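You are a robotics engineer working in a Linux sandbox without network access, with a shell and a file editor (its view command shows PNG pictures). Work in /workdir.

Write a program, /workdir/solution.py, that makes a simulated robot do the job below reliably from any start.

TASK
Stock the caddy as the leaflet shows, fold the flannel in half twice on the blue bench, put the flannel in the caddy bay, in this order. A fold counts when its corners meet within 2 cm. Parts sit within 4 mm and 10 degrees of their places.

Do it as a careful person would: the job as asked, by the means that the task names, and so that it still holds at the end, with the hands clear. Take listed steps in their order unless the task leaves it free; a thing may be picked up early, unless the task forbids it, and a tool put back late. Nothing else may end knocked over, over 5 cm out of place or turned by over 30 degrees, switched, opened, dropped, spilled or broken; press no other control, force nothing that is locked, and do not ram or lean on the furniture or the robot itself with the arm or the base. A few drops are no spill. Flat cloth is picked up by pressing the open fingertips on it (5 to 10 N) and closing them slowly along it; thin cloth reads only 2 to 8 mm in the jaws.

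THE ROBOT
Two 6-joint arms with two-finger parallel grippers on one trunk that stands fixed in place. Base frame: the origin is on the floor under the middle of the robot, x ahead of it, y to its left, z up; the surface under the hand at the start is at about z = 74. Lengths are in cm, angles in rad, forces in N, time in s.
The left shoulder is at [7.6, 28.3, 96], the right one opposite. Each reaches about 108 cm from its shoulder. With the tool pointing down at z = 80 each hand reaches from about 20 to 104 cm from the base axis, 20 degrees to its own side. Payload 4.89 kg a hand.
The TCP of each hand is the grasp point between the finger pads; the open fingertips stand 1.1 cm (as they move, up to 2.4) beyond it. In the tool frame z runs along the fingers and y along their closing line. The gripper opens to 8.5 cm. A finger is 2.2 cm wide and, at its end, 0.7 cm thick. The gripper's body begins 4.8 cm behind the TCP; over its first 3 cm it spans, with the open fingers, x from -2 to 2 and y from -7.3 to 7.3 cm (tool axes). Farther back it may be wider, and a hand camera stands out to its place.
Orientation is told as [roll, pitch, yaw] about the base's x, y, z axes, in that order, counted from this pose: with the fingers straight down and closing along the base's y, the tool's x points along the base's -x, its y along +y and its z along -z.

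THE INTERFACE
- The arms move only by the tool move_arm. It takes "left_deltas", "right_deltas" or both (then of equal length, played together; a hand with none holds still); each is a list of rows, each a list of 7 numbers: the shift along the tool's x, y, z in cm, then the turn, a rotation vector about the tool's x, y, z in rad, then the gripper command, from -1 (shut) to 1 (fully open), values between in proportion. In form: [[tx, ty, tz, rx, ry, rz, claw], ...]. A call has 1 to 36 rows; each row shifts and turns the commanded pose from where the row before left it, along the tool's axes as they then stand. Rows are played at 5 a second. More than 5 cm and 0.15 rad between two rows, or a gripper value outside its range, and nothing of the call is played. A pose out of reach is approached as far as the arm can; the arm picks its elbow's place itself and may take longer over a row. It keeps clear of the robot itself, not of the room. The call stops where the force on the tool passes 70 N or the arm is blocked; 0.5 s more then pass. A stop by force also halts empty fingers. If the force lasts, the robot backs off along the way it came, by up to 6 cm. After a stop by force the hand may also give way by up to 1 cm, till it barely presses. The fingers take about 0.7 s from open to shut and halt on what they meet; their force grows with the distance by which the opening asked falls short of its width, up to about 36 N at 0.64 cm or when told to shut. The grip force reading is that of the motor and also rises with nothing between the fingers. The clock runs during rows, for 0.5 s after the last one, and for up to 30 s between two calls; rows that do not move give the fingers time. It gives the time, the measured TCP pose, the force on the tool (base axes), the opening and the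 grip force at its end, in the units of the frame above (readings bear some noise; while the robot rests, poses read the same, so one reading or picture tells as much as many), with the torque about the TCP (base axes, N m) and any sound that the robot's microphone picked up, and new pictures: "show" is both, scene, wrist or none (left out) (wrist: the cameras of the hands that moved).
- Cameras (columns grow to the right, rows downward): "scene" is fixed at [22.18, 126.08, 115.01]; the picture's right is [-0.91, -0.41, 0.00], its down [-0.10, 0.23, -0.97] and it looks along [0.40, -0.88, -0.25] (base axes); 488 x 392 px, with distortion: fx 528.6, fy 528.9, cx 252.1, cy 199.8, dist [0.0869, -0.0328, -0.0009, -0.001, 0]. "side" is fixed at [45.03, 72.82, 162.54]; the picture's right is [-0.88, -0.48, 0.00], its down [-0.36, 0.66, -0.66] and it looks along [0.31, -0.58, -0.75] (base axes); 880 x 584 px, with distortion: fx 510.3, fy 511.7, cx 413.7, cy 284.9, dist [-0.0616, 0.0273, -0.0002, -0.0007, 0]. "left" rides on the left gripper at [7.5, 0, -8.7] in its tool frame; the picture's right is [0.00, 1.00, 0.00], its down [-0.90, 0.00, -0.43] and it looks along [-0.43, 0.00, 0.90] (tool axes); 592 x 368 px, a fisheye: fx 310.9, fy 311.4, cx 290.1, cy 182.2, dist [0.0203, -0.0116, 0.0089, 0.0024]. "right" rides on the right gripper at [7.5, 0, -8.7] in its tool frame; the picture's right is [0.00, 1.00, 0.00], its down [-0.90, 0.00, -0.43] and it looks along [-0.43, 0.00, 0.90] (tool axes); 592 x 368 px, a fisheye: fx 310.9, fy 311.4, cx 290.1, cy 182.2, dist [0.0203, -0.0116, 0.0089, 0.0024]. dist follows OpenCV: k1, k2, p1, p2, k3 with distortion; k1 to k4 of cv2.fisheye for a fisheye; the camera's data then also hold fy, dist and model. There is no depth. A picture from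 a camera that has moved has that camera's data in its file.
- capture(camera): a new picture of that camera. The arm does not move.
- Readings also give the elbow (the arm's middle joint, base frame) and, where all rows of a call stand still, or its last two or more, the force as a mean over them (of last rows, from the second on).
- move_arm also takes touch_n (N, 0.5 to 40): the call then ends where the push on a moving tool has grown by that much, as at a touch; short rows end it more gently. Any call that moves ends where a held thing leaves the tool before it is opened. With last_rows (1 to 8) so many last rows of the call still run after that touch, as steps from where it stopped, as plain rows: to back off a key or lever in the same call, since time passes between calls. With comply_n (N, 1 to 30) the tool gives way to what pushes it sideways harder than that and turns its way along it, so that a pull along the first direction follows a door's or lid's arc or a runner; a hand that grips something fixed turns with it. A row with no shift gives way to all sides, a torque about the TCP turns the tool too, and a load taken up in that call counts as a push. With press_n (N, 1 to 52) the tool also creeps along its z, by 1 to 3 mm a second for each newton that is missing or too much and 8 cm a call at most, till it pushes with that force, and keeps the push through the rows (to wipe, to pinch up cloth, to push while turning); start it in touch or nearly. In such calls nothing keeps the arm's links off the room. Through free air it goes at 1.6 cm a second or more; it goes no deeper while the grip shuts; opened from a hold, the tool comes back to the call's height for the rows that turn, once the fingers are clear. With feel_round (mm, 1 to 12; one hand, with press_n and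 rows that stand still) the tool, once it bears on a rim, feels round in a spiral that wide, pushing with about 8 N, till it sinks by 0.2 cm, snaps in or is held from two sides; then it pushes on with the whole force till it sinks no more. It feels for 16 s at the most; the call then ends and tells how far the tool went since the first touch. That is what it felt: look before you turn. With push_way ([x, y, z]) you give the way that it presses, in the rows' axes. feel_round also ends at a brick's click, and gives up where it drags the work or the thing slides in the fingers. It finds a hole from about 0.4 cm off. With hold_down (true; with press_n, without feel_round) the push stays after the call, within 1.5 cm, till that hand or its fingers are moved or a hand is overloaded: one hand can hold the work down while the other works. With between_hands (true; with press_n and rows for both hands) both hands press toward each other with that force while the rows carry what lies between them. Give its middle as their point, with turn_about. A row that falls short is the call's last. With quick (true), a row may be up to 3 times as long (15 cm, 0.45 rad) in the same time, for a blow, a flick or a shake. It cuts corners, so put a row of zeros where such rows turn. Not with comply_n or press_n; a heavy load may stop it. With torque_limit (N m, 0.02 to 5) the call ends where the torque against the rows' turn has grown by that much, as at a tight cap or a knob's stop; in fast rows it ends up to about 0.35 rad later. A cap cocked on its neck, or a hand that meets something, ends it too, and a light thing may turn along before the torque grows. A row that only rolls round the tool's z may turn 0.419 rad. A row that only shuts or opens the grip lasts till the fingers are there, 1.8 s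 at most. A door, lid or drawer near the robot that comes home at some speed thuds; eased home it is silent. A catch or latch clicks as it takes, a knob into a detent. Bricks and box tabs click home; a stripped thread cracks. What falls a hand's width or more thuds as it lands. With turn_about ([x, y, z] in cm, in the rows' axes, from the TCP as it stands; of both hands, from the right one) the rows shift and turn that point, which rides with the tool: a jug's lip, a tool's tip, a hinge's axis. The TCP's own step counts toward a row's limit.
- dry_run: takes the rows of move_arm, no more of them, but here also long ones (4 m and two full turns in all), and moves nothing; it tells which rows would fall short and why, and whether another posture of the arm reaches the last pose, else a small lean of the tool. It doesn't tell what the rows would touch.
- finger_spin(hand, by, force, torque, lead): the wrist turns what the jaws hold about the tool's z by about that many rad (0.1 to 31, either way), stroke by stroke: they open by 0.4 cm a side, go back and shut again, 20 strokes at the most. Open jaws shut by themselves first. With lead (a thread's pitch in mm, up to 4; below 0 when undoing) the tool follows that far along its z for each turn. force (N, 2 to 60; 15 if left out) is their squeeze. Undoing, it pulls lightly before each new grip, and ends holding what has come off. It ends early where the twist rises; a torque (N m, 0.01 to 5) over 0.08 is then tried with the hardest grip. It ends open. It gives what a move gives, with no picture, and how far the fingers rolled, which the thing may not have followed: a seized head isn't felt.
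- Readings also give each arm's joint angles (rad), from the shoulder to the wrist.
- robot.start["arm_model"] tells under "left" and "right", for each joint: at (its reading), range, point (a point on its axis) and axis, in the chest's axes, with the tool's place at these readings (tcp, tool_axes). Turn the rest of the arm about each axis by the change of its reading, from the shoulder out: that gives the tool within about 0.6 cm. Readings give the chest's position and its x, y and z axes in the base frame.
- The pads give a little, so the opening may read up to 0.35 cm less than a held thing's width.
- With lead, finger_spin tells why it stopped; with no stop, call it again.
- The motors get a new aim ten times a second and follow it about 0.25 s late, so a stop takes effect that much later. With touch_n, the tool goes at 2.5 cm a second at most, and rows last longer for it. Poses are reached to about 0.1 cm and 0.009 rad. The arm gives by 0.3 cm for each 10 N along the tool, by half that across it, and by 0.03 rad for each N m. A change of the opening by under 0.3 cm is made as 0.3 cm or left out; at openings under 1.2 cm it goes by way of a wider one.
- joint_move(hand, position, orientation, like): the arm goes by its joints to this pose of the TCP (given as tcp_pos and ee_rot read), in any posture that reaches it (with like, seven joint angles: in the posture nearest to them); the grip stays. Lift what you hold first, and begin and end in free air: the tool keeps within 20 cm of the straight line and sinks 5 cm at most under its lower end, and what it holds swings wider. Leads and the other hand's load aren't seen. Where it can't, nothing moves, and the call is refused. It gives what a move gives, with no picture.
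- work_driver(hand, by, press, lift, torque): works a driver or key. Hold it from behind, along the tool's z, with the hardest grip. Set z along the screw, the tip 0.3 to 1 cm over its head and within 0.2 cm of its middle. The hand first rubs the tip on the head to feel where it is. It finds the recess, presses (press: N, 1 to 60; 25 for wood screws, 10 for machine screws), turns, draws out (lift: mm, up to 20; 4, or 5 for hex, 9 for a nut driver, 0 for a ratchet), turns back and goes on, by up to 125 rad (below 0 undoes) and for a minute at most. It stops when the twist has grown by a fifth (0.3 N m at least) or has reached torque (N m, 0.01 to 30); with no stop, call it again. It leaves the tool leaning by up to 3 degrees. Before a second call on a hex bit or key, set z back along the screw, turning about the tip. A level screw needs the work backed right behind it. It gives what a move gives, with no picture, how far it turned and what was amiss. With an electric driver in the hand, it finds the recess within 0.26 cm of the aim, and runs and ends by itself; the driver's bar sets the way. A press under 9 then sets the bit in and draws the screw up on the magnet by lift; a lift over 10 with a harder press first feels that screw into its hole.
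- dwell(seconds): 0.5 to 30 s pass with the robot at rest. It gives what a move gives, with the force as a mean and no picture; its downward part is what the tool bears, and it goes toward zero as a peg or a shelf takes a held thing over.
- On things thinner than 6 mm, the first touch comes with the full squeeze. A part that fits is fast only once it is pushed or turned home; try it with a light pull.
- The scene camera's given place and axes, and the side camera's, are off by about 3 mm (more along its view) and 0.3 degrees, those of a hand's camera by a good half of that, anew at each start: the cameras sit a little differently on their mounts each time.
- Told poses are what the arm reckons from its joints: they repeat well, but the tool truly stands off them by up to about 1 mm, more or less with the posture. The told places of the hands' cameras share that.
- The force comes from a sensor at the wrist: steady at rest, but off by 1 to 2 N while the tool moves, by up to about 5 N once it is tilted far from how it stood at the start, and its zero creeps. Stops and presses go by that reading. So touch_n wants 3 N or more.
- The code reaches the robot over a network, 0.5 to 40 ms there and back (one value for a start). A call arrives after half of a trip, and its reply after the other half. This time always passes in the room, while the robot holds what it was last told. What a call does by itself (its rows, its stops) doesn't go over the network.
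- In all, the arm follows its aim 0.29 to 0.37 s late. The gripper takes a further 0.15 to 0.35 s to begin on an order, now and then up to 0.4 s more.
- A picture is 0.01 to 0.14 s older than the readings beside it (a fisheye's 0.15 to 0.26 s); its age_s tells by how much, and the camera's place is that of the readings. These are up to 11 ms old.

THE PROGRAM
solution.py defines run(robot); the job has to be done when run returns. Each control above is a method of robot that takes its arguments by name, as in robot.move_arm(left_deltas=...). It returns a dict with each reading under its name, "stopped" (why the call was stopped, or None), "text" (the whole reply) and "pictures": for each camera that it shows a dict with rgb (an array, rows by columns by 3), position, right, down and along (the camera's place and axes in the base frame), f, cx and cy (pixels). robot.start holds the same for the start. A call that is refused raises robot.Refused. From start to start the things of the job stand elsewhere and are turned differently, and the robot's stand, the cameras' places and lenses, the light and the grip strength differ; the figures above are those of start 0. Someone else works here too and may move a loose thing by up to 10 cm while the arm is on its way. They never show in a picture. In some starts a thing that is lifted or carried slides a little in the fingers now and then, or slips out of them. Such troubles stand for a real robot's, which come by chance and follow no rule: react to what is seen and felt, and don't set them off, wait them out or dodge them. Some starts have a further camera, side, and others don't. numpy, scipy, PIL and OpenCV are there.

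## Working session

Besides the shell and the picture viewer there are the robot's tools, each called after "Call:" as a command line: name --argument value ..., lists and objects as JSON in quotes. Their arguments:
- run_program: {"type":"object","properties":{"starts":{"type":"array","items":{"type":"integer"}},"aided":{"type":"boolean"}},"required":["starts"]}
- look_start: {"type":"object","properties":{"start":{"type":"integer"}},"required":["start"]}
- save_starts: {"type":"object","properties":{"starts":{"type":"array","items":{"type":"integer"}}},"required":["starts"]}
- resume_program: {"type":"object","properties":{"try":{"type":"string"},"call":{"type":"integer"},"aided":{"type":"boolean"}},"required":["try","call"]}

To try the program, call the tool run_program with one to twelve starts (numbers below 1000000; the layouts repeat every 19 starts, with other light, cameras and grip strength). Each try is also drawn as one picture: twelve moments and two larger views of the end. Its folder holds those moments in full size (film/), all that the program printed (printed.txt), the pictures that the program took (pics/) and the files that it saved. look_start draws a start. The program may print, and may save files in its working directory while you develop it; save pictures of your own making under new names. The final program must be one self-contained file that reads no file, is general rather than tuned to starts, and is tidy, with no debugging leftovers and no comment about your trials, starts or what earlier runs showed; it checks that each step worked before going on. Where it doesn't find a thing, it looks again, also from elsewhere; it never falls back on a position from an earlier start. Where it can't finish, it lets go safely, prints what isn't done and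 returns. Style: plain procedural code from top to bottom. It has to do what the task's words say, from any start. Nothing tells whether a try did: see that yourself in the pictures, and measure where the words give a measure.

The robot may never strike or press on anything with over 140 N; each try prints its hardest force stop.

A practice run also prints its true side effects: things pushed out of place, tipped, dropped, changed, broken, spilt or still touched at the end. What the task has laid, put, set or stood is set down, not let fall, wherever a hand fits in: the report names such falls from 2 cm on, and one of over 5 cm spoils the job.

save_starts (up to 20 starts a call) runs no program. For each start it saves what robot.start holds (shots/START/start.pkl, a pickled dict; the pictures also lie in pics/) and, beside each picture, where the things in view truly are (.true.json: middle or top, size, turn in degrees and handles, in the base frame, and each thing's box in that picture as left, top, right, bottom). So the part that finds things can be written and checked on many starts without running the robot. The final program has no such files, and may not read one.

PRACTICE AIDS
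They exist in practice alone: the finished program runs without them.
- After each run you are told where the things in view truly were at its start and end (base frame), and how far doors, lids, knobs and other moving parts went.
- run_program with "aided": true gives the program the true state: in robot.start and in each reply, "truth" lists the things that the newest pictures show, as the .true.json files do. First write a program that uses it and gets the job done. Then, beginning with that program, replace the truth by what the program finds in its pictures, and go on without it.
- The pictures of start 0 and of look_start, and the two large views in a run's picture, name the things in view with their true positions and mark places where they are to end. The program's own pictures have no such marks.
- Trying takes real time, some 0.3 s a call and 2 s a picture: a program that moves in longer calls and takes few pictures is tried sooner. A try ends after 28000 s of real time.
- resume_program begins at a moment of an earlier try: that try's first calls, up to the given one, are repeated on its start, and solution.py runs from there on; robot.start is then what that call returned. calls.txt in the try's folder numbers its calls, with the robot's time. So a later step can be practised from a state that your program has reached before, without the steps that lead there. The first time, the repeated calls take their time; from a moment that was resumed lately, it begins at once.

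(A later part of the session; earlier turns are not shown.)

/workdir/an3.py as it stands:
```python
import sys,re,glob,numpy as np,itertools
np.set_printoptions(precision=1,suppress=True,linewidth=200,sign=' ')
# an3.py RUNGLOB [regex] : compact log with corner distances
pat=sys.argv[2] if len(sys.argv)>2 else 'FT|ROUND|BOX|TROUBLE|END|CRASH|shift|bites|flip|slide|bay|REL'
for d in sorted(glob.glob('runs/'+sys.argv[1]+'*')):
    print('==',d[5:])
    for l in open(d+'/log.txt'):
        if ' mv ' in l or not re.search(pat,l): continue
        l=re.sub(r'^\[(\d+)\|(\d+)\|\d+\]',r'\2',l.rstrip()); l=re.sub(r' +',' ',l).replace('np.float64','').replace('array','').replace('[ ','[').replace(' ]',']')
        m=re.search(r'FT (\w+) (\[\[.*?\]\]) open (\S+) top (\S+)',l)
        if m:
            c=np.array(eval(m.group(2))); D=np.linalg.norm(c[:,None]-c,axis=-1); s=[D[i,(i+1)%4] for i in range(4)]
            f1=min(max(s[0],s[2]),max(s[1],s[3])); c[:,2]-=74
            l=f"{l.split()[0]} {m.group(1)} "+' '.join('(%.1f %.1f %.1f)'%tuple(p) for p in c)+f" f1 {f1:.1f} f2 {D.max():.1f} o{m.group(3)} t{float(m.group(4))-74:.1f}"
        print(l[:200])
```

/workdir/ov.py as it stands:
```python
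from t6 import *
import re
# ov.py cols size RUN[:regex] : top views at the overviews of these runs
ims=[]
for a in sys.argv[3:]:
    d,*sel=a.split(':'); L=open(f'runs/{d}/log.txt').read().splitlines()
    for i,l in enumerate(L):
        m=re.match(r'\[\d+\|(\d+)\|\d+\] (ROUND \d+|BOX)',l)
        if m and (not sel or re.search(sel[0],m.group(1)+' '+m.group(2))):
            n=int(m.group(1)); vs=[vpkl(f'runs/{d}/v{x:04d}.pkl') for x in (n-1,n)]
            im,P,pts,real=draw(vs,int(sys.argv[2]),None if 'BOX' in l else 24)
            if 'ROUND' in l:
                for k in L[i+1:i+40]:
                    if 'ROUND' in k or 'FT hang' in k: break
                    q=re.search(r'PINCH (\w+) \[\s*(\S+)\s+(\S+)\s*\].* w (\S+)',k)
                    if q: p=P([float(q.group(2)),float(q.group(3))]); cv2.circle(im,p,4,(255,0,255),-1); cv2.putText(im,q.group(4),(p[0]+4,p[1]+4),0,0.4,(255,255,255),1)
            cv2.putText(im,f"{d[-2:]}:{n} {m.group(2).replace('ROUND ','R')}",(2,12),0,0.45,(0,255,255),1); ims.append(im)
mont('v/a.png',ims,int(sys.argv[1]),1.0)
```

View /workdir/v/a.png

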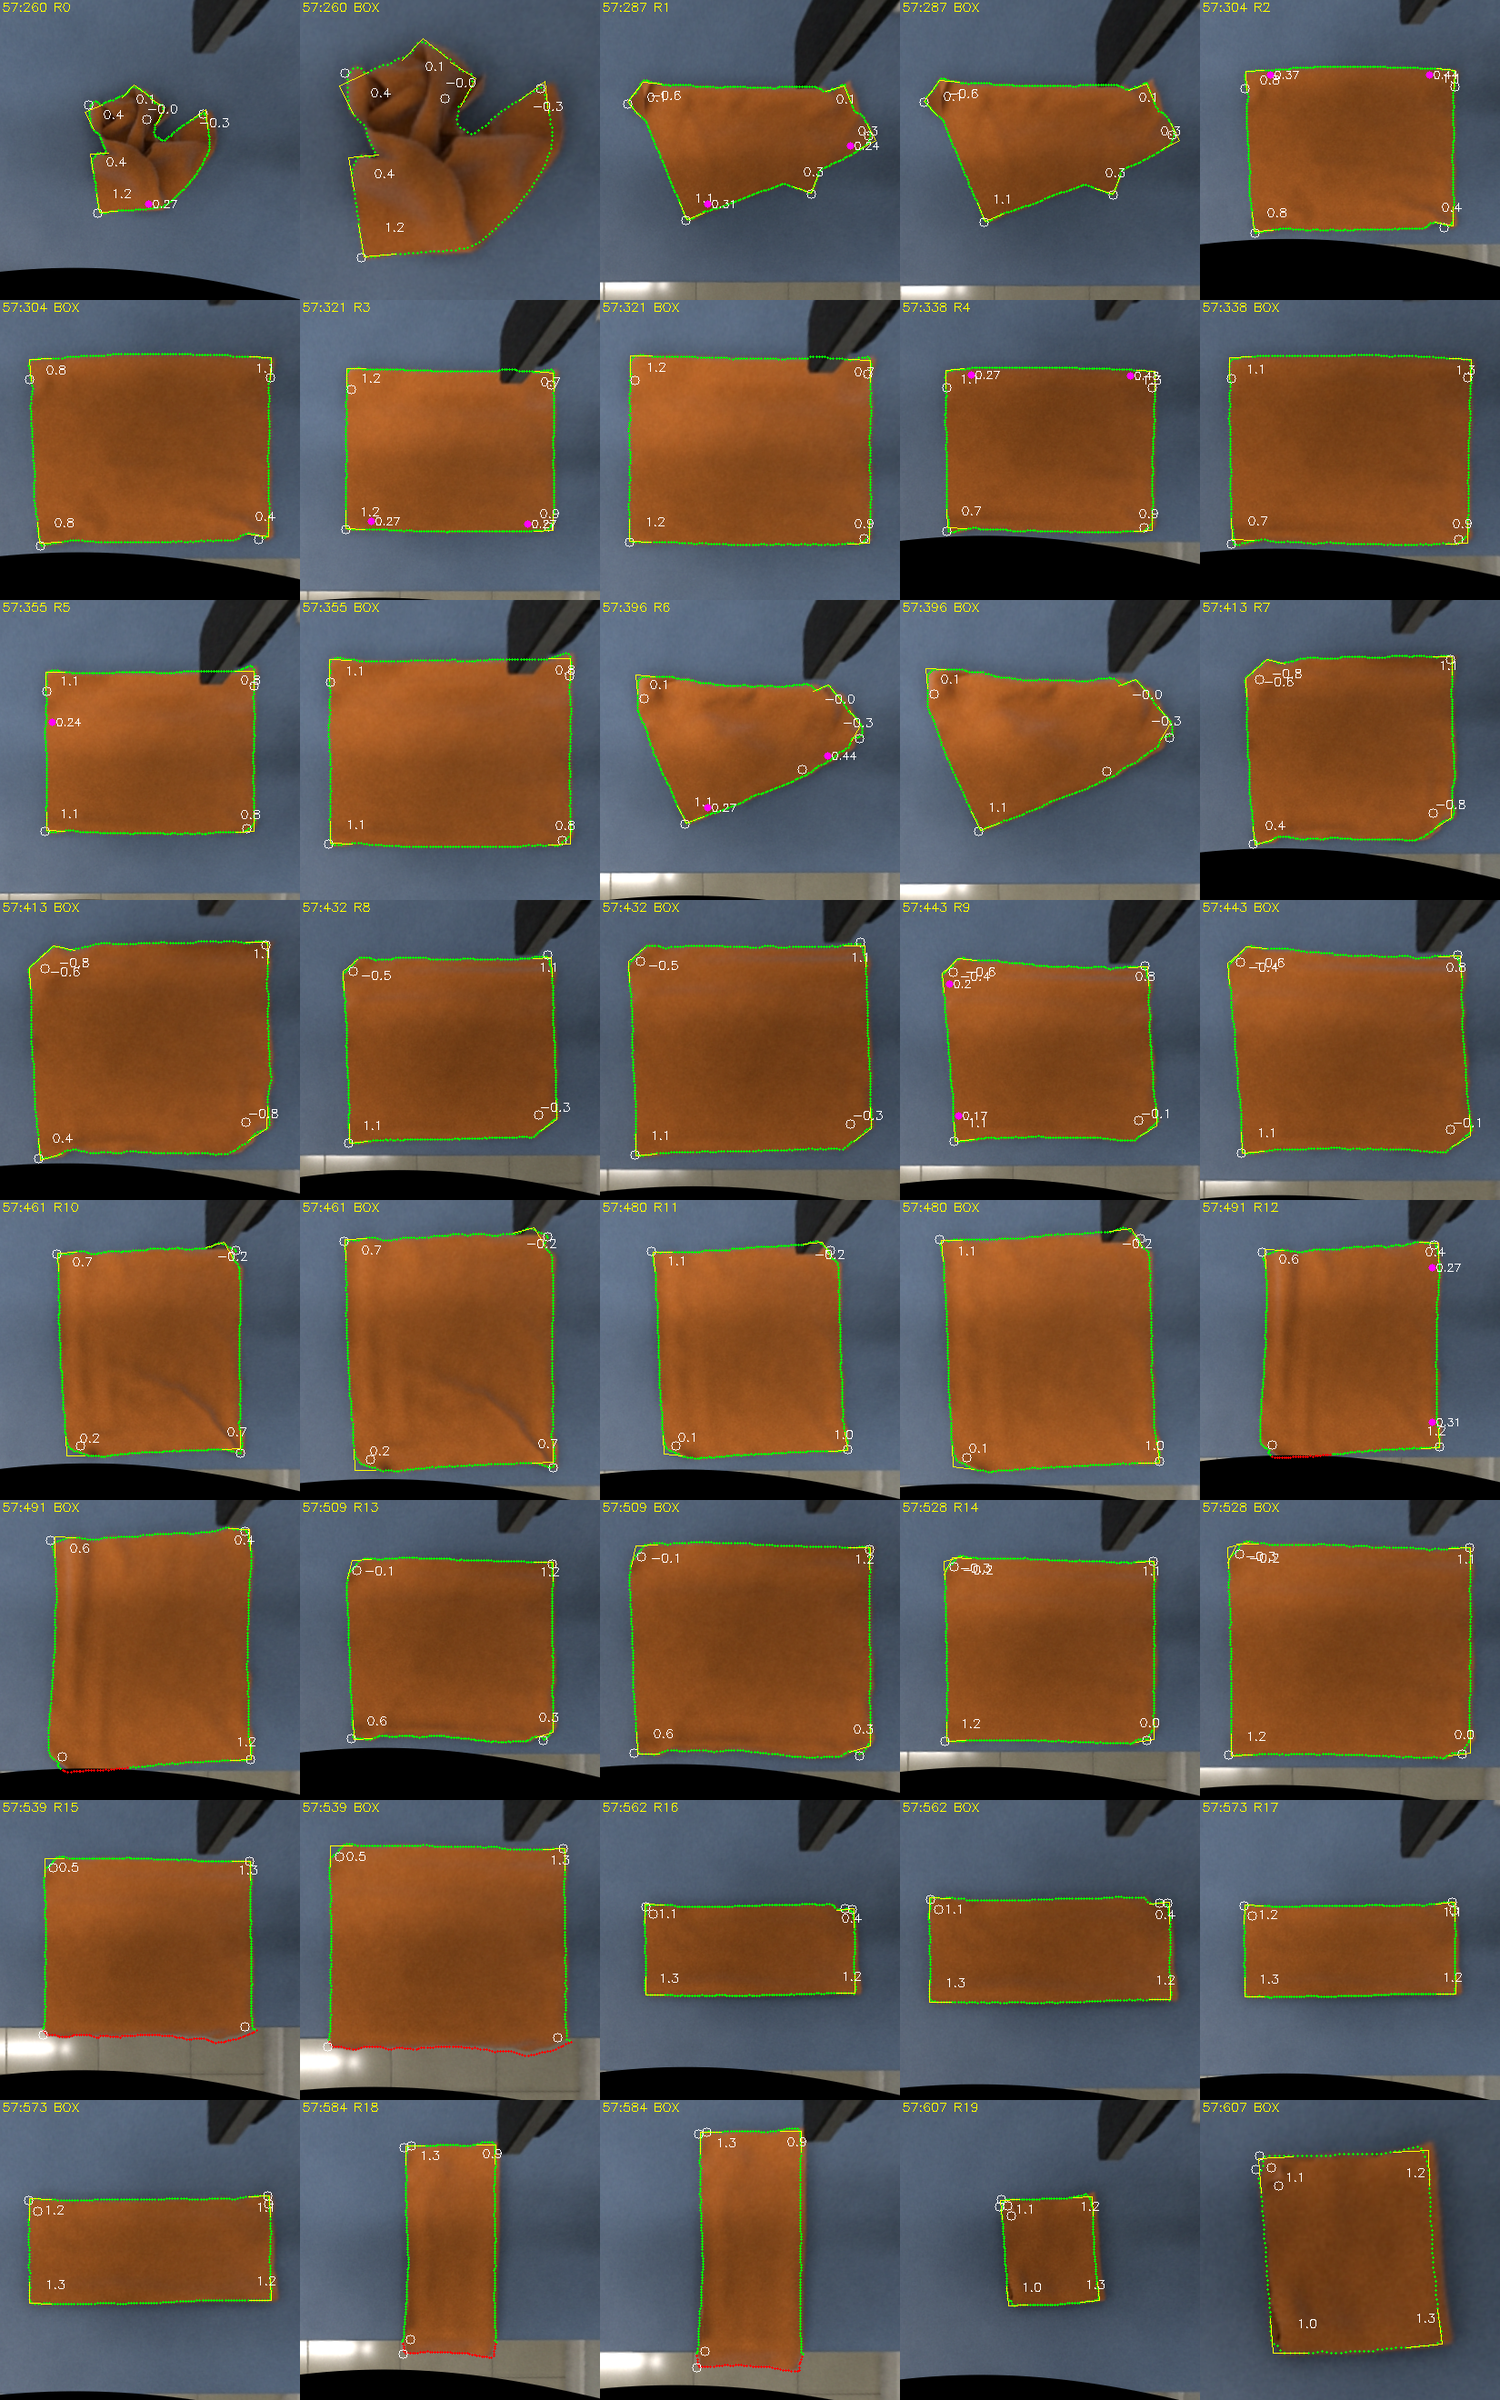

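```bash
cd /workdir; sed -i "s/(ROUND \\\\d+|BOX)',l)/(ROUND \\\\d+)',l)/; s/None if 'BOX' in l else 24/22/" ov.py; for s in 58 59; do python3 an3.py 039_start$s 'FT (overview|ironed|END|inbay)|BOX|TROUBLE|END|CRASH|IRON|bites|flip|SPREAD|GAVEUP' | sed -E "s/ \{'(left|right)': \([0-9.-]+\).*//; s/'//g; s/ragged/r/; s/overview/ov/" | cut -c1-130; done
```

```text
== 039_start58
126 TROUBLE the eraser slipped out of the fingers
307 TROUBLE the red dauber does not go into its pocket
379 ov (94.9 27.5 2.5) (90.5 17.7 0.1) (92.4 9.9 3.1) (80.1 23.9 0.1) f1 15.4 f2 18.9 o0.26 t6.6
379 BOX 0 [86.77 17.26 0.08 18.54 16.68] r 2.91 [3.48 4.16 -0.3 2.91] False
379 SPREAD None
420 ov (83.5 22.0 0.1) (59.8 4.4 0.1) (81.5 -21.2 1.0) (71.5 -3.7 1.4) f1 29.5 f2 43.3 o0.66 t2.4
420 BOX 0 [81.34 -0.26 0.66 28.21 33.37] r 8.14 [0.2 1.02 -0.25 13.79] False
420 SPREAD ((25.5), np.True_, ([4., 4.]))
437 ov (85.9 17.1 0.1) (57.9 16.7 0.1) (57.1 -16.2 1.3) (84.2 -14.5 0.1) f1 28.0 f2 44.0 o0.95 t1.6
437 BOX 0 [71.78 0.26 -0. 28.22 33.11] r 0.43 [0.24 -0.3 0.07 1.32] False
440 IRON {left: ([58.27, 16.22]), right: ([58.26, -15.69])} 3.8
445 ironed (85.2 17.1 0.1) (55.5 17.0 0.1) (55.7 -16.7 1.0) (83.5 -14.5 0.1) f1 29.7 f2 44.9 o0.98 t1.0
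448 IRON {left: ([85.29, 16.2]), right: ([85.28, -15.71])} 4.1
453 ironed (85.9 17.3 0.1) (56.3 16.6 0.1) (56.8 -17.1 1.0) (84.5 -15.0 0.1) f1 29.6 f2 45.1 o0.99 t1.0
456 ov (85.9 17.3 0.1) (56.3 16.6 0.1) (56.8 -17.1 1.0) (84.5 -15.0 0.1) f1 29.6 f2 45.1 o0.99 t1.0
456 BOX 0 [71.19 -0.12 0.01 29.18 33.65] r 0.16 [0.1 0.08 0.02 1.2] False
459 IRON {right: ([85.41, -16.14])} 3.9
464 ironed (86.8 16.1 0.1) (57.2 15.5 0.1) (57.8 -18.2 0.9) (85.6 -16.2 0.1) f1 29.6 f2 44.9 o1.0 t0.9
467 ov (86.8 16.1 0.1) (57.2 15.5 0.1) (57.8 -18.2 0.9) (85.6 -16.2 0.1) f1 29.6 f2 44.9 o1.0 t0.9
467 BOX 0 [72.24 -1.21 0.02 29.4 33.47] r 0.17 [0.07 0.03 0.27 1.02] False
467 SPREAD ((21.3), np.True_, ([4., 4.]))
475 TROUBLE the flannel slipped out of the fingers
489 ov (70.6 21.1 0.5) (73.2 -1.4 0.2) (71.5 -19.1 0.6) (73.8 -7.8 0.1) f1 22.7 f2 40.2 o0.44 t3.6
489 BOX 0 [69.09 1.08 -0.37 13.29 34.65] r 3.19 [-0.72 4.35 7.13 -3.3] False
489 SPREAD ((13.3), False, ([4.]))
506 ov (83.2 16.4 0.7) (67.1 2.9 0.9) (63.9 -15.2 0.5) (89.1 -13.4 0.1) f1 25.3 f2 37.0 o0.69 t3.9
506 BOX 0 [75.77 -1.06 0.02 28.02 26.21] r 3.56 [3.86 0.81 1.58 -0.34] False
506 SPREAD ((16.1), False, ([4.]))
523 ov (58.0 15.9 1.4) (62.5 -5.8 1.9) (71.9 -12.6 0.4) (89.2 7.3 0.1) f1 26.4 f2 32.4 o0.73 t3.6
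523 BOX 0 [70.41 0.76 -0.42 28.91 27.19] r 3.07 [1.39 3.48 0.26 4.17] False
523 SPREAD None
549 ov (69.1 -2.8 1.7) (82.4 -19.6 1.8) (63.0 4.4 0.1) (84.1 18.2 1.5) f1 25.3 f2 37.8 o0.52 t3.7
549 BOX 0 [75.04 -1.12 0.02 20.16 32.82] r 4.34 [6.35 9.12 -2.31 -0.35] False
549 SPREAD ((20.3), False, ([4.]))
566 ov (85.4 -16.3 0.1) (56.9 -13.6 1.0) (58.4 16.6 0.1) (86.5 16.2 1.6) f1 28.6 f2 42.6 o0.94 t1.6
566 BOX 0 [72.19 0.96 -0.06 28.99 32.15] r 0.38 [0.9 0.71 0.27 0.15] False
569 IRON {left: ([59.26, 17.25]), right: ([57.38, -13.64])} 3.8
574 ironed (85.0 -16.4 0.1) (55.9 -14.5 0.8) (57.6 18.2 0.1) (86.2 16.2 1.6) f1 29.2 f2 44.1 o0.97 t1.6
577 IRON {left: ([87. , 15.57]), right: ([85.13, -15.32])} 3.8
582 ironed (85.6 -16.8 0.1) (56.5 -14.3 0.8) (58.5 18.5 0.1) (87.7 16.5 1.4) f1 29.3 f2 44.5 o0.99 t1.4
585 ov (85.6 -16.8 0.1) (56.5 -14.3 0.8) (58.5 18.5 0.1) (87.7 16.5 1.4) f1 29.3 f2 44.5 o0.99 t1.4
585 BOX 0 [72.41 1.08 -0.07 29.39 33.3] r 0.19 [0.22 0.15 0.17 0.2] False
596 ov (81.4 -16.9 0.1) (52.4 -16.4 -1.0) (53.1 16.4 -2.2) (81.1 16.4 1.4) f1 29.0 f2 43.8 o0.97 t1.4
596 BOX 0 [67.24 -0.03 -0. 29.01 33.15] r 0.29 [0.77 -0.43 0.27 0.17] True
596 bites [1.89 2.] spots [54.59 14.4] [54.58 -14.35] ends [78.72 14.29] [78.48 -14.45]
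596 flip draw 0 pitch -0.3
619 ov (81.4 -16.9 0.1) (80.8 -16.7 0.4) (81.3 16.3 1.5) (81.1 16.5 1.1) f1 0.7 f2 33.4 o0.52 t1.5
619 BOX 1 [74.2 -0.06 -0.01 14.53 33.6] r 0.15 [0.19 0.43 0.18 0.26] False
622 IRON {left: ([80.95, 16.1]), right: ([80.79, -16.29])} 3.8
627 ironed (82.1 -17.0 0.1) (81.7 -17.1 0.3) (82.1 16.4 1.4) (81.8 16.6 1.0) f1 0.5 f2 33.7 o0.51 t1.6
630 ov (82.1 -17.0 0.1) (81.7 -17.1 0.3) (82.1 16.4 1.4) (81.8 16.6 1.0) f1 0.5 f2 33.7 o0.51 t1.6
630 BOX 1 [74.76 -0.09 -0.01 14.39 33.82] r 0.14 [0.27 0.4 0.17 0.03] False
641 ov (53.2 -7.6 -1.3) (52.5 -7.2 -0.7) (85.7 -6.9 1.4) (85.9 -6.6 1.1) f1 1.0 f2 33.5 o0.52 t1.6
641 BOX 1 [69.23 0.06 0.01 33.81 14.48] r 0.23 [0.45 0.34 0.09 -0.07] True
641 bites [1.6 1.49] spots [54.59 4.95] [54.58 -5.13] ends [82.49 5.24] [82.7 -4.84]
641 flip draw 0 pitch -0.2
664 ov (85.7 -7.3 1.5) (86.3 -6.8 0.9) (85.0 -7.2 0.9) (85.1 -7.0 0.7) f1 1.0 f2 1.4 o0.27 t2.1
664 BOX 2 [77.94 0.13 -0. 16.7 14.72] r 0.12 [0.15 0.24 0.61 0.14] False
667 IRON {right: ([85.69, -6.64])} 3.8
672 ironed (86.2 -7.9 1.3) (86.7 -7.3 0.7) (85.4 -7.7 0.8) (85.6 -7.4 0.6) f1 1.0 f2 1.4 o0.25 t2.1
675 ov (86.2 -7.9 1.3) (86.7 -7.3 0.7) (85.4 -7.7 0.8) (85.6 -7.4 0.6) f1 1.0 f2 1.4 o0.25 t2.1
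675 BOX 2 [78.51 -0.28 -0.02 16.85 14.59] r 0.13 [0.25 0.21 0.58 0.06] False
687 ov (51.6 -0.5 1.3) (51.7 -1.3 0.7) (52.3 -0.1 0.7) (52.4 -0.4 0.6) f1 1.0 f2 1.3 o0.26 t2.1
687 BOX 2 [62.8 0.13 -0.77 14.91 16.92] r 0.55 [0.37 -0.42 -0.01 0.87] False
710 inbay (73.9 -29.6 2.2) (73.3 -30.3 1.6) (74.5 -29.7 1.6) (74.4 -29.9 1.3) f1 1.1 f2 1.3 o0.25 t2.4
712 IRON {right: ([74.21, -30.43])} 3.6
717 ironed (73.5 -29.3 1.9) (73.2 -29.9 1.4) (74.4 -29.4 1.3) (74.3 -29.6 1.2) f1 0.8 f2 1.3 o0.26 t2.4
739 END (73.5 -29.3 1.9) (73.2 -29.9 1.4) (74.4 -29.4 1.3) (74.3 -29.6 1.2) f1 0.8 f2 1.3 o0.26 t2.4
== 039_start59
256 ov (93.5 23.2 1.6) (88.7 13.6 0.1) (84.8 4.0 5.2) (77.6 22.0 0.1) f1 16.0 f2 21.4 o0.28 t6.2
256 BOX 0 [85.36 12.81 0.17 19.38 17.33] r 4.51 [0.99 3.16 -0.51 5.67] False
256 SPREAD None
311 ov (70.7 -11.8 0.1) (74.2 -19.0 1.1) (61.6 9.8 0.7) (80.4 13.0 0.8) f1 19.1 f2 32.6 o0.62 t2.2
311 BOX 0 [77.84 -1.89 0.35 22.12 33.29] r 4.31 [0.31 2.28 -0.04 6.35] False
311 SPREAD ((23.9), np.True_, ([4., 4.]))
328 ov (86.1 -16.6 0.8) (57.8 -16.1 1.2) (56.9 15.6 0.3) (85.7 16.4 0.1) f1 28.8 f2 43.5 o0.98 t1.6
328 BOX 0 [71.64 -0.27 0.02 29.45 33.11] r 0.38 [0.62 1.08 0.44 0.19] False
331 IRON {left: ([57.27, 15.47]), right: ([57.76, -16.44])} 3.8
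336 ironed (85.7 -15.8 0.8) (57.1 -16.7 1.6) (55.1 15.1 0.1) (84.2 17.3 0.1) f1 29.2 f2 43.5 o0.98 t1.6
339 IRON {left: ([85.52, 15.9]), right: ([86. , -16.01])} 3.8
344 ironed (86.2 -15.9 0.9) (57.4 -16.9 1.6) (55.3 14.9 0.2) (84.5 17.6 0.1) f1 29.3 f2 43.9 o0.99 t1.6
347 ov (86.2 -15.9 0.9) (57.4 -16.9 1.6) (55.3 14.9 0.2) (84.5 17.6 0.1) f1 29.3 f2 43.9 o0.99 t1.6
347 BOX 0 [70.84 -0.04 0.05 29.45 33.53] r 0.27 [0.77 0.72 0.08 -0.04] False
358 ov (81.5 -16.6 0.9) (52.3 -15.6 -0.7) (53.0 15.7 -1.1) (81.7 16.8 0.1) f1 29.3 f2 43.8 o0.98 t0.9
358 BOX 0 [67.58 -0.08 -0.01 28.56 33.46] r 0.23 [0.42 0.27 0.1 0.07] True
358 bites [1.74 1.93] spots [54.61 14.55] [54.57 -14.51] ends [79.03 14.36] [78.62 -14.7]
358 flip draw 0 pitch -0.3
381 ov (80.2 -17.2 0.9) (81.5 -15.3 0.1) (81.5 16.3 0.8) (81.0 16.5 0.1) f1 2.4 f2 33.7 o0.5 t1.6
381 BOX 1 [74.64 -0.39 0.01 14.67 33.7] r 0.27 [0.17 0.05 0.07 1.2] False
384 IRON {left: ([81.2 , 15.93]), right: ([81.54, -16.57])} 3.9
389 ironed (80.3 -17.1 0.6) (82.3 -16.1 0.1) (82.3 16.9 0.5) (81.6 16.7 0.1) f1 2.3 f2 34.1 o0.51 t1.5
392 ov (80.3 -17.1 0.6) (82.3 -16.1 0.1) (82.3 16.9 0.5) (81.6 16.7 0.1) f1 2.3 f2 34.1 o0.51 t1.5
392 BOX 1 [74.88 0. -0.01 14.65 33.99] r 0.24 [0.14 0.01 0.01 0.6] False
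403 ov (52.2 -5.5 -0.2) (53.6 -7.1 -1.1) (86.2 -7.3 0.5) (86.0 -6.5 0.1) f1 2.3 f2 34.1 o0.51 t1.5
403 BOX 1 [69.57 0.16 -0.01 34. 14.51] r 0.41 [-0.01 0.86 -0.25 0.08] True
414 ov (52.5 -5.7 -2.7) (53.8 -6.9 -2.4) (84.9 -7.5 0.5) (84.8 -6.7 0.1) f1 1.8 f2 32.6 o0.49 t1.5
414 BOX 1 [68.79 -0.05 0. 32.9 14.53] r 0.41 [-0.12 1.08 -0.31 0.05] True
414 bites [2.47 2.45] spots [54.6 5.01] [54.59 -5.12] ends [80.77 5.01] [80.79 -5.11]
414 flip draw 0 pitch -0.3
427 TROUBLE the flannel is not where it was
434 ov (53.4 -5.5 -0.7) (53.5 -6.1 -2.3) (83.6 -5.9 0.5) (83.4 -5.2 0.1) f1 1.7 f2 30.2 o0.48 t1.6
434 BOX 1 [70.37 0.71 0.06 26.17 14.5] r 0.41 [-0.14 -1.16 -0.07 0.06] False
434 SPREAD None
474 ov (61.5 2.3 0.3) (79.6 -18.5 0.1) (63.9 -2.7 0.1) (81.9 16.0 0.1) f1 24.6 f2 34.6 o0.51 t3.0
474 BOX 0 [74.58 -1.72 -0.01 20.3 34.53] r 5.29 [7.57 9.8 -1.26 1.15] False
474 SPREAD ((20.8), False, ([4.]))
491 ov (56.2 14.0 0.3) (57.7 -11.1 0.1) (88.6 -14.5 0.1) (88.7 12.7 0.1) f1 27.2 f2 43.2 o0.95 t2.5
491 BOX 0 [73.04 0.4 -0.03 32.98 28.83] r 0.59 [0.57 1.78 1.87 0.5] False
494 IRON {left: ([57.58, 14.69]), right: ([56.75, -12.92])} 5.1
499 ironed (53.1 12.3 -0.7) (54.9 -14.5 0.1) (86.1 -16.1 0.1) (85.9 11.4 0.1) f1 27.5 f2 43.5 o0.97 t2.3
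502 IRON {left: ([89.34, 13.73]), right: ([88.51, -13.88])} 5.2
507 ironed (53.1 12.3 -0.7) (54.9 -14.5 0.1) (86.1 -16.2 0.1) (86.0 11.5 0.1) f1 27.7 f2 43.6 o0.97 t1.9
510 ov (53.1 12.3 -0.7) (54.9 -14.5 0.1) (86.1 -16.2 0.1) (86.0 11.5 0.1) f1 27.7 f2 43.6 o0.97 t1.9
510 BOX 0 [70.04 -1.67 -0. 33.08 29.29] r 0.39 [0.76 0.79 1.67 0.44] True
513 IRON {left: ([85.99, 12.35])} 4.8
518 ironed (53.8 13.1 0.3) (55.4 -13.6 0.1) (86.6 -15.8 0.1) (87.5 13.5 0.1) f1 29.3 f2 43.7 o0.98 t1.1
521 ov (53.8 13.1 0.3) (55.4 -13.6 0.1) (86.6 -15.8 0.1) (87.5 13.5 0.1) f1 29.3 f2 43.7 o0.98 t1.1
521 BOX 0 [70.68 -1. -0.01 33.39 29.45] r 0.34 [0.55 1.1 0.13 0.63] True
532 ov (52.6 14.0 -1.7) (54.6 -12.9 -1.7) (84.8 -14.9 0.1) (85.5 14.1 0.1) f1 29.0 f2 43.3 o0.96 t0.9
532 BOX 0 [69.36 -0.32 -0.01 32.35 29.21] r 0.29 [0.36 0.82 0.23 0.58] True
532 bites [2.1 2.21] spots [54.61 12.17] [54.58 -12.64] ends [82.31 12.01] [82.05 -12.8]
532 flip draw 0 pitch -0.2
555 ov (85.3 13.9 1.2) (83.2 -13.1 1.3) (84.6 -15.1 0.1) (85.6 14.2 0.1) f1 2.7 f2 29.3 o0.51 t1.5
555 BOX 1 [77.12 -0.42 -0. 16.7 29.47] r 0.24 [0.15 0.36 -0.01 0.74] False
558 IRON {left: ([84.93, 13.68]), right: ([84.82, -14.59])} 3.8
563 ironed (86.3 14.4 0.7) (85.6 -14.6 1.8) (85.2 -15.3 0.1) (86.3 14.5 0.1) f1 1.9 f2 29.8 o0.52 t1.8
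566 ov (86.3 14.4 0.7) (85.6 -14.6 1.8) (85.2 -15.3 0.1) (86.3 14.5 0.1) f1 1.9 f2 29.8 o0.52 t1.8
566 BOX 1 [77.88 -0.28 0. 16.69 29.8] r 0.26 [0.15 0.46 -0.05 0.26] False
577 ov (52.8 8.6 0.3) (81.6 7.5 1.7) (82.3 7.0 0.1) (53.2 8.6 -1.0) f1 1.8 f2 29.5 o0.51 t1.7
577 BOX 1 [67.55 -0.26 -0.02 29.66 16.61] r 0.25 [-0.03 0.39 0.26 -0.01] True
588 ov (52.8 8.6 -2.1) (80.3 8.0 1.7) (81.1 7.4 0.1) (54.3 8.2 -2.8) f1 1.9 f2 28.4 o0.48 t1.7
588 BOX 1 [67.07 -0.07 0. 28.32 16.61] r 0.25 [-0.1 0.47 0.37 -0.] True
588 bites [2.47 2.45] spots [54.6 6.04] [54.58 -6.18] ends [76.76 6.04] [76.79 -6.17]
588 flip draw 0 pitch -0.3
611 ov (80.6 8.4 1.7) (79.4 8.9 0.4) (80.2 7.6 0.1) (78.1 7.7 2.6) f1 2.7 f2 3.3 o0.27 t2.9
611 BOX 2 [74.52 -0.1 0.1 15.46 16.63] r 0.15 [0.23 0.14 0.75 1.08] False
614 IRON {left: ([80.84, 8.3])} 3.8
619 ironed (81.1 8.6 0.7) (79.3 8.8 0.2) (80.1 7.6 0.1) (79.0 7.6 1.9) f1 2.1 f2 2.6 o0.27 t2.9
619 GAVEUP the flannel is not folded
621 END (81.1 8.6 0.7) (79.3 8.8 0.2) (80.1 7.6 0.1) (79.0 7.6 1.9) f1 2.1 f2 2.6 o0.27 t2.9
```

```bash
cd /workdir; cat > cl.sh <<'E'
#!/bin/bash
python3 an3.py $1 "${2:-FT (overview|ironed|END|inbay)|BOX|TROUBLE|END|CRASH|IRON|flip|SPREAD|GAVEUP}" | sed -E "s/ \{'(left|right)': \([0-9.-]+\).*//; s/'//g; s/ragged/r/; s/overview/ov/; s/np\.//g" | cut -c1-130
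E
chmod +x cl.sh; for s in 67 72; do ./cl.sh 039_start$s; done; grep -v ' mv ' runs/039_start70/log.txt | cut -c1-170 | grep -v look | head -30
```

```text
== 039_start67
70 TROUBLE the brush is not where it was
275 ov (107.1 28.5 0.8) (103.4 18.8 0.1) (105.1 10.9 4.0) (92.0 23.8 0.1) f1 15.8 f2 18.8 o0.26 t6.6
275 BOX 0 [100.78 17.17 0.37 20.81 16.01] r 4.37 [1.34 4.39 0.34 5.67] False
275 SPREAD None
316 ov (74.9 -2.0 0.3) (91.8 -18.8 0.7) (69.1 5.6 0.5) (93.8 20.5 0.9) f1 28.8 f2 39.4 o0.53 t3.2
316 BOX 0 [89.21 1.17 0.53 27.42 29.64] r 8.29 [-0.26 1.89 0.42 11.25] False
316 SPREAD ((21.2), True_, ([4., 4.]))
324 TROUBLE the flannel slipped out of the fingers
338 ov (84.5 19.2 0.1) (81.2 12.5 1.0) (82.4 -20.6 0.3) (69.4 -5.0 0.6) f1 20.3 f2 39.9 o0.44 t2.6
338 BOX 0 [77.67 -0.95 -0.13 12.49 37.74] r 2.71 [2.77 6.46 0.54 -0.38] False
338 SPREAD ((24.7), False, ([4.]))
358 ov (81.0 20.0 0.1) (76.8 12.8 1.1) (70.6 -19.4 0.1) (88.3 -13.0 0.1) f1 18.8 f2 40.7 o0.66 t2.4
358 BOX 0 [74.98 1.48 0.21 19.62 32.72] r 1.89 [2.88 -1.65 0.21 0.06] False
358 SPREAD ((25.6), True_, ([4., 4.]))
375 ov (98.9 16.3 0.7) (72.4 12.9 0.1) (70.6 -17.4 0.1) (99.1 -16.5 0.1) f1 28.5 f2 44.0 o0.96 t1.5
375 BOX 0 [84.54 -0.18 0.02 28.46 33.09] r 0.37 [2.16 0.1 -0.01 0.17] False
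378 IRON {left: ([70.64, 15.53]), right: ([71.19, -16.35])} 5.8
383 ironed (98.4 16.7 0.1) (72.4 13.4 0.2) (69.6 -17.5 0.1) (99.0 -16.5 0.1) f1 29.4 f2 44.7 o0.99 t1.2
386 IRON {left: ([97.89, 16.]), right: ([98.44, -15.88])} 3.8
391 ironed (99.0 16.2 0.1) (72.4 12.6 0.1) (70.7 -18.1 0.1) (100.1 -17.0 0.1) f1 29.4 f2 44.5 o0.99 t1.0
394 ov (99.0 16.2 0.1) (72.4 12.6 0.1) (70.7 -18.1 0.1) (100.1 -17.0 0.1) f1 29.4 f2 44.5 o0.99 t1.0
394 BOX 0 [84.69 -0.67 0.04 28.52 33.39] r 0.33 [2.02 -0.11 0.35 0.02] False
397 IRON {left: ([70.47, 14.94])} 5.5
402 ironed (97.0 18.6 0.1) (70.4 14.9 0.1) (69.0 -16.1 0.1) (98.3 -14.7 0.1) f1 29.3 f2 44.6 o0.99 t0.9
405 ov (97.0 18.6 0.1) (70.4 14.9 0.1) (69.0 -16.1 0.1) (98.3 -14.7 0.1) f1 29.3 f2 44.6 o0.99 t0.9
405 BOX 0 [82.78 1.51 0.05 28.77 33.32] r 0.20 [1.7 0. 0.31 -0.05] False
405 SPREAD ((20.8), True_, ([4., 4.]))
423 ov (98.2 -15.4 0.1) (95.8 11.9 0.1) (66.0 14.3 0.4) (66.8 -14.3 0.1) f1 28.6 f2 43.8 o0.93 t1.7
423 BOX 0 [82.69 -0.34 -0.01 31.42 28.81] r 0.38 [-0.74 0.33 1.92 0.09] False
423 SPREAD ((23.8), True_, ([4., 4.]))
441 ov (65.8 -15.4 0.3) (92.3 -13.1 0.1) (94.8 17.5 0.2) (66.6 13.4 0.1) f1 28.5 f2 43.9 o0.96 t1.7
441 BOX 0 [80.36 0.68 0. 28.07 33.19] r 0.37 [1.23 0.16 0.08 1.7] False
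444 IRON {left: ([66.91, 16.66]), right: ([66.94, -15.32])} 4.0
449 ironed (65.0 -6.6 -6.5) (84.9 -9.6 0.1) (91.3 21.9 0.2) (63.8 21.5 -0.9) f1 27.5 f2 39.4 o0.87 t1.2
452 IRON {left: ([93.78, 16.69]), right: ([93.81, -15.29])} 4.9
457 ironed (63.8 -6.6 -6.6) (84.9 -9.6 0.1) (91.3 21.7 0.2) (63.8 21.5 -0.9) f1 27.5 f2 40.0 o0.87 t1.2
463 ov (63.8 -6.6 -6.6) (84.9 -9.6 0.1) (91.3 21.7 0.2) (63.8 21.5 -0.9) f1 27.5 f2 40.0 o0.87 t1.2
463 BOX 0 [76.06 6.87 -0.13 25.41 33.04] r 1.35 [0.21 1.65 0. 1.22] False
463 SPREAD ((23.5), False, ([4.]))
480 ov (70.9 -17.3 0.1) (97.6 -14.9 0.1) (99.6 15.0 0.1) (71.0 13.2 0.1) f1 28.7 f2 43.2 o0.96 t1.7
480 BOX 0 [84.96 -0.89 0.02 28.66 32.95] r 0.56 [1.12 0.49 0.83 1.37] False
483 IRON {left: ([70.98, 14.76]), right: ([71.49, -16.98])} 3.8
488 ironed (70.1 -17.5 0.1) (97.6 -14.9 0.1) (99.2 16.1 0.6) (71.3 14.7 0.1) f1 27.9 f2 44.5 o0.97 t1.4
491 IRON {left: ([98.43, 15.2]), right: ([98.94, -16.54])} 4.2
496 ironed (71.4 -17.7 0.1) (98.8 -15.8 0.1) (100.4 16.1 0.5) (72.1 14.2 0.1) f1 28.4 f2 44.5 o0.98 t1.1
499 ov (71.4 -17.7 0.1) (98.8 -15.8 0.1) (100.4 16.1 0.5) (72.1 14.2 0.1) f1 28.4 f2 44.5 o0.98 t1.1
499 BOX 0 [85.45 -0.65 0.02 28.88 33.27] r 0.30 [0.84 0.14 0.02 0.83] False
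510 ov (63.2 -16.8 -1.8) (89.6 -15.2 0.1) (91.8 16.4 0.5) (64.3 16.0 -1.7) f1 27.6 f2 43.9 o0.95 t0.7
510 BOX 0 [77.01 0.06 -0. 28. 33.2] r 0.47 [0.32 -0.39 -0. 0.92] True
510 flip draw 1 pitch -0.1
533 ov (89.4 -16.6 1.1) (88.9 -15.1 0.1) (90.6 16.8 0.5) (88.2 15.0 1.6) f1 3.2 f2 33.4 o0.5 t1.9
533 BOX 1 [83.02 0.19 0.02 14.19 33.42] r 0.15 [-0.02 0.19 0.1 0.73] False
536 IRON {left: ([89.27, 16.4]), right: ([89.75, -15.82])} 3.8
541 ironed (90.1 -16.6 0.9) (89.5 -15.1 0.1) (91.1 17.1 0.3) (89.8 16.0 2.1) f1 2.5 f2 33.7 o0.5 t2.1
544 ov (90.1 -16.6 0.9) (89.5 -15.1 0.1) (91.1 17.1 0.3) (89.8 16.0 2.1) f1 2.5 f2 33.7 o0.5 t2.1
544 BOX 1 [83.5 0.35 0.02 14.16 33.65] r 0.20 [-0.07 0.26 0.02 0.69] False
555 ov (95.9 6.1 0.7) (94.3 5.6 0.1) (62.7 8.2 -1.1) (62.8 6.8 1.4) f1 2.9 f2 33.3 o0.51 t1.6
555 BOX 1 [78.76 0.32 -0.02 33.81 14.23] r 0.28 [0.33 0.25 1.01 -0.13] True
555 flip draw 1 pitch 0.1
578 ov (94.5 6.6 0.5) (93.0 5.9 0.1) (94.5 7.4 1.8) (95.0 6.3 0.1) f1 2.1 f2 2.7 o0.27 t2.3
578 BOX 2 [86.82 0.25 0. 16.59 14.32] r 0.15 [0.02 0.2 0.56 0.17] False
581 IRON {left: ([94.5 , 6.83])} 3.8
586 ironed (96.9 9.1 0.4) (95.3 8.4 0.1) (96.9 10.0 1.8) (97.7 9.1 0.1) f1 2.1 f2 2.8 o0.26 t2.4
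589 ov (96.9 9.1 0.4) (95.3 8.4 0.1) (96.9 10.0 1.8) (97.7 9.1 0.1) f1 2.1 f2 2.8 o0.26 t2.4
589 BOX 2 [89.35 2.53 0.03 16.51 14.38] r 0.14 [-0.05 0.25 0.28 0.3] False
601 ov (62.5 7.2 -6.4) (64.6 6.0 -5.2) (60.8 4.5 -4.0) (62.9 7.1 -4.7) f1 3.4 f2 4.3 o0.24 t3.3
601 BOX 2 [67.77 3.84 0.65 14.45 17.41] r 1.29 [3.76 0.57 0.28 0.72] False
612 ov (60.8 3.4 -1.2) (64.4 2.4 -2.3) (62.5 0.7 0.9) (62.2 3.6 -0.7) f1 3.9 f2 4.1 o0.27 t3.5
612 BOX 2 [71.14 0.51 0.71 14.49 17.69] r 0.47 [0.56 0.72 0.4 0.6] False
635 inbay (83.2 -30.0 1.7) (84.9 -32.6 0.6) (82.8 -33.5 1.9) (84.1 -30.4 1.7) f1 2.6 f2 3.5 o0.27 t3.5
637 IRON {right: ([83.42, -31.19])} 3.6
642 ironed (82.4 -29.4 0.9) (84.2 -32.1 0.6) (81.9 -32.9 1.6) (83.2 -29.6 1.0) f1 2.6 f2 3.6 o0.26 t3.5
664 END (82.4 -29.4 0.9) (84.2 -32.1 0.6) (81.9 -32.9 1.6) (83.2 -29.6 1.0) f1 2.6 f2 3.6 o0.26 t3.5
== 039_start72
100 TROUBLE the brush does not go into its pocket
147 TROUBLE the eraser slipped out of the fingers
236 TROUBLE the red dauber slipped out of the fingers
319 ov (91.0 42.5 4.1) (91.2 33.8 0.1) (90.3 29.0 2.8) (81.1 39.4 0.1) f1 11.1 f2 14.1 o0.26 t6.6
319 BOX 0 [85.42 33.04 -0.04 17.27 14.01] r 1.91 [0.99 3.72 0.1 2.38] False
319 SPREAD None
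363 ov (76.1 -10.1 0.1) (72.1 -14.2 1.0) (60.4 14.6 0.1) (85.2 19.7 0.1) f1 25.3 f2 36.4 o0.71 t2.1
363 BOX 0 [76.03 1.74 0.27 23.57 32.1] r 2.84 [0.05 3.4 -1.46 3.72] False
363 SPREAD ((19.8), True_, ([4., 4.]))
371 TROUBLE the flannel slipped out of the fingers
384 ov (74.3 -0.8 0.1) (69.5 -13.5 2.0) (61.2 -0.9 0.1) (72.0 22.8 0.1) f1 23.7 f2 36.4 o0.45 t5.0
384 BOX 0 [71.14 6.38 0.32 16.12 31.25] r 2.99 [6.98 -1.61 0.68 3.77] False
384 SPREAD ((17.5), False, ([4.]))
401 ov (90.9 11.6 0.8) (85.1 -15.4 1.9) (59.1 -15.3 0.1) (58.7 11.3 0.1) f1 27.6 f2 41.7 o0.84 t2.8
401 BOX 0 [73.97 -0.96 -0.03 32.82 25.69] r 1.85 [1.1 0.31 0.14 1.91] False
401 SPREAD ((25.6), True_, ([4., 4.]))
419 ov (56.9 16.1 0.1) (84.4 15.8 1.8) (85.5 -17.0 0.1) (58.3 -16.2 0.1) f1 27.6 f2 43.7 o0.96 t1.8
419 BOX 0 [71. -0.17 -0. 28.97 32.89] r 0.67 [0.67 0.82 0.78 0.12] False
422 IRON {left: ([57.13, 15.68]), right: ([57.11, -16.01])} 3.8
427 ironed (56.7 15.7 0.1) (82.1 15.2 1.9) (83.1 -17.5 0.1) (56.7 -17.2 0.1) f1 26.4 f2 42.4 o0.96 t1.9
430 IRON {left: ([84.89, 15.67]), right: ([84.88, -16.03])} 3.8
435 ironed (56.7 15.7 0.1) (82.7 15.7 1.6) (83.2 -17.4 0.1) (56.8 -17.2 0.1) f1 26.4 f2 42.4 o0.96 t1.6
438 ov (56.7 15.7 0.1) (82.7 15.7 1.6) (83.2 -17.4 0.1) (56.8 -17.2 0.1) f1 26.4 f2 42.4 o0.96 t1.6
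438 BOX 0 [69.21 -0.64 -0. 27.69 32.89] r 0.16 [0.23 -0.15 0.32 0.13] False
438 SPREAD ((24.9), True_, ([4., 4.]))
455 ov (61.6 16.5 0.1) (90.7 16.0 0.6) (89.9 -16.5 0.3) (61.6 -16.5 0.1) f1 29.1 f2 43.6 o0.98 t1.5
455 BOX 0 [75.72 0.1 -0.01 28.88 32.81] r 0.32 [0.49 0.25 0.33 0.26] False
458 IRON {left: ([61.97, 15.99]), right: ([61.78, -15.62])} 3.8
463 ironed (60.5 16.9 0.1) (90.2 16.3 0.6) (89.6 -16.6 0.2) (60.9 -16.9 0.1) f1 29.7 f2 44.4 o1.0 t1.3
466 IRON {left: ([89.65, 15.82]), right: ([89.46, -15.78])} 3.8
471 ironed (61.1 17.1 0.1) (90.7 16.8 0.9) (90.6 -16.9 0.1) (61.2 -16.8 0.1) f1 29.6 f2 45.0 o1.0 t0.9
474 ov (61.1 17.1 0.1) (90.7 16.8 0.9) (90.6 -16.9 0.1) (61.2 -16.8 0.1) f1 29.6 f2 45.0 o1.0 t0.9
474 BOX 0 [75.76 0.09 -0. 29.43 33.11] r 0.17 [0. 0.1 0.11 -0.16] False
485 ov (53.3 17.0 -2.0) (81.6 16.8 0.9) (81.6 -16.8 0.1) (54.2 -16.8 -1.8) f1 28.4 f2 44.1 o0.98 t0.9
485 BOX 0 [67.32 0.04 -0. 28.28 32.99] r 0.22 [0.26 0.01 0. 0.05] True
485 flip draw 0 pitch -0.3
508 ov (80.8 16.7 1.3) (81.0 16.6 0.9) (81.2 -17.0 0.1) (79.6 -16.5 2.0) f1 2.5 f2 33.7 o0.48 t2.7
508 BOX 1 [73.98 -0.09 0.01 14.38 33.13] r 0.48 [0.1 1.01 0.17 0.28] False
511 IRON {left: ([80.32, 15.97]), right: ([80.8 , -15.95])} 3.8
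516 ironed (81.9 16.2 1.2) (81.8 16.3 0.7) (82.2 -17.3 0.1) (81.9 -17.1 1.7) f1 1.6 f2 33.6 o0.49 t2.4
519 ov (81.9 16.2 1.2) (81.8 16.3 0.7) (82.2 -17.3 0.1) (81.9 -17.1 1.7) f1 1.6 f2 33.6 o0.49 t2.4
519 BOX 1 [75.15 -0.49 0.04 13.98 33.31] r 0.27 [0.06 0.59 0.14 0.05] False
530 ov (52.8 7.8 -1.0) (52.8 7.4 -1.3) (85.7 6.3 0.1) (85.4 6.1 1.7) f1 1.6 f2 33.0 o0.48 t2.4
530 BOX 1 [69.03 -0.3 -0.01 32.83 13.54] r 0.50 [-0.38 0.32 0.1 0.43] True
530 flip draw 1 pitch -0.3
553 ov (83.9 7.5 0.7) (83.0 7.3 0.8) (84.4 5.9 0.1) (84.1 6.4 1.0) f1 1.1 f2 2.1 o0.26 t2.6
553 BOX 2 [76.37 -0.74 0.09 16.78 14.02] r 0.20 [0.18 0.38 0.29 0.59] False
556 IRON {left: ([83.56, 6.35])} 3.8
561 ironed (85.8 10.3 0.1) (85.2 10.3 0.2) (86.2 8.2 0.1) (86.0 8.9 0.5) f1 0.8 f2 2.3 o0.26 t2.4
564 ov (85.8 10.3 0.1) (85.2 10.3 0.2) (86.2 8.2 0.1) (86.0 8.9 0.5) f1 0.8 f2 2.3 o0.26 t2.4
564 BOX 2 [78.79 1.65 0.12 16.57 14.4] r 0.26 [0.05 0.54 0.45 0.75] False
576 ov (51.0 0.3 0.1) (51.2 -0.1 0.1) (52.4 2.0 -0.3) (52.0 1.4 0.4) f1 1.0 f2 2.5 o0.27 t2.4
576 BOX 2 [62.24 -0.32 0.76 14.61 16.75] r 0.90 [-0.48 0.52 1.22 0.24] False
599 inbay (73.7 -24.6 1.0) (73.6 -25.1 1.1) (75.9 -24.2 0.6) (75.2 -24.3 1.3) f1 1.0 f2 2.5 o0.26 t2.5
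601 IRON {right: ([74.48, -25.19])} 3.6
606 ironed (73.1 -24.0 0.9) (72.9 -24.2 0.9) (75.4 -23.8 0.6) (74.6 -23.7 1.1) f1 0.9 f2 2.5 o0.26 t2.6
645 END (73.1 -24.0 0.9) (72.9 -24.2 0.9) (75.4 -23.8 0.6) (74.6 -23.7 1.1) f1 0.9 f2 2.5 o0.26 t2.6
[19|15|27] caddy [ 87.36 -38.22   0.    76.3 ] [ 0.14  0.13 -0.02 -0.19  0.28  0.01] 174.75 {'name': 'caddy bay', 'top': [91.2, -38.2, 74.5], 'size': [21.0, 21.4], 'yaw':
[19|15|27] spotted block [(array([72.14, 11.69, 75.  ]), np.float64(0.81)), (array([71.74, 13.76, 75.  ]), np.float64(0.37)), (array([72.05, 11.85, 75.  ]), np.float64(0.
[26|18|36] close block (array([72.1 , 12.08, 75.  ]), np.float64(0.85), array([0., 0., 1.]))
[26|18|39] spotted jar [(array([80.54, 41.46, 76.3 ]), np.float64(0.71)), (array([80.07, 41.46, 76.3 ]), np.float64(0.55)), (array([80.54, 41.49, 76.3 ]), np.float64(0.68
[26|18|46] spotted brush [(array([70.76, 20.19, 75.9 ]), np.float64(0.62)), (array([70.36, 20.05, 75.9 ]), np.float64(0.36)), (array([70.81, 20.28, 75.9 ]), np.float64(0.
[26|18|47] spotted eraser [(array([74.19, 44.45, 75.7 ]), np.float64(0.58)), (array([73.82, 44.89, 75.7 ]), np.float64(0.51)), (array([74.17, 44.49, 75.7 ]), np.float64(0
[26|18|48] spotted white dauber [(array([77.65, 29.16, 76.95]), np.float64(0.63)), (array([77.2 , 29.1 , 76.95]), np.float64(0.63)), (array([77.67, 29.19, 76.95]), np.flo
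[26|18|49] spotted red dauber [(array([83.24, -6.68, 76.95]), np.float64(0.7)), (array([82.73, -6.39, 76.95]), np.float64(0.65)), (array([83.21, -6.52, 76.95]), np.float6
[35|20|58] close jar (array([80.68, 41.54, 76.3 ]), np.float64(0.89), array([0., 0., 1.]))
[35|20|58] grip 1.89 [0.26 0.   0.  ] [80.68 41.54 76.6 ] 4.4 2.0 [0. 0. 1.]
[37|22|61] pregrasp jar [80.77 41.59 76.3 ] 0.008 0.87 first [80.68 41.54 76.3 ] 0.004
[46|28|72] held 4.41 [-0.01  0.    2.51]
[47|29|74] TROUBLE the jar slipped out of the fingers
[50|34|80] close jar (array([79.15, 38.44, 76.3 ]), np.float64(0.84), array([0., 0., 1.]))
[52|36|82] close jar (array([79.18, 38.29, 76.3 ]), np.float64(0.89), array([0., 0., 1.]))
[52|36|83] grip 1.89 [0.26 0.   0.  ] [79.18 38.29 76.6 ] 4.4 2.0 [0. 0. 1.]
[54|38|87] pregrasp jar [79.27 38.35 76.3 ] 0.035 0.87 first [79.18 38.29 76.3 ] -0.004
[66|47|101] held 4.35 [-0.01 -0.    2.59]
[73|50|112] set down at [ 73.5 -12.5] [-0.07 -0.03  0.07] [0. 0. 0.] -0.05
[84|55|125] close jar (array([ 73.38, -12.52,  76.3 ]), np.float64(0.84), array([0., 0., 1.]))
[84|55|125] grip 3.09 [0.26 0.   0.  ] [ 73.38 -12.52  76.6 ] 4.4 2.0 True
[86|57|128] pregrasp jar [ 73.41 -12.53  76.3 ] -0.005 0.85 first [ 73.38 -12.52  76.3 ] 0.017
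[94|62|139] held 4.41 [ 0.04 -0.    2.54]
[96|64|145] caddy again [0.05 0.06 0.   0.  ] 194.0
[107|72|162] insert jar [0. 0.] sunk 1.24
[107|72|162] TROUBLE the jar does not go into its pocket
[114|78|175] set down at [73. -2.] [-0.02  0.01  0.58] [0. 0. 0.] -0.0
[119|82|180] close jar (array([72.91, -2.03, 76.3 ]), np.float64(0.83), array([0., 0., 1.]))
[119|82|180] grip 3.09 [0.26 0.   0.  ] [72.91 -2.03 76.6 ] 4.4 2.0 True
[121|84|182] pregrasp jar [72.97 -2.06 76.3 ] -0.014 0.84 first [72.91 -2.03 76.3 ] 0.006
```

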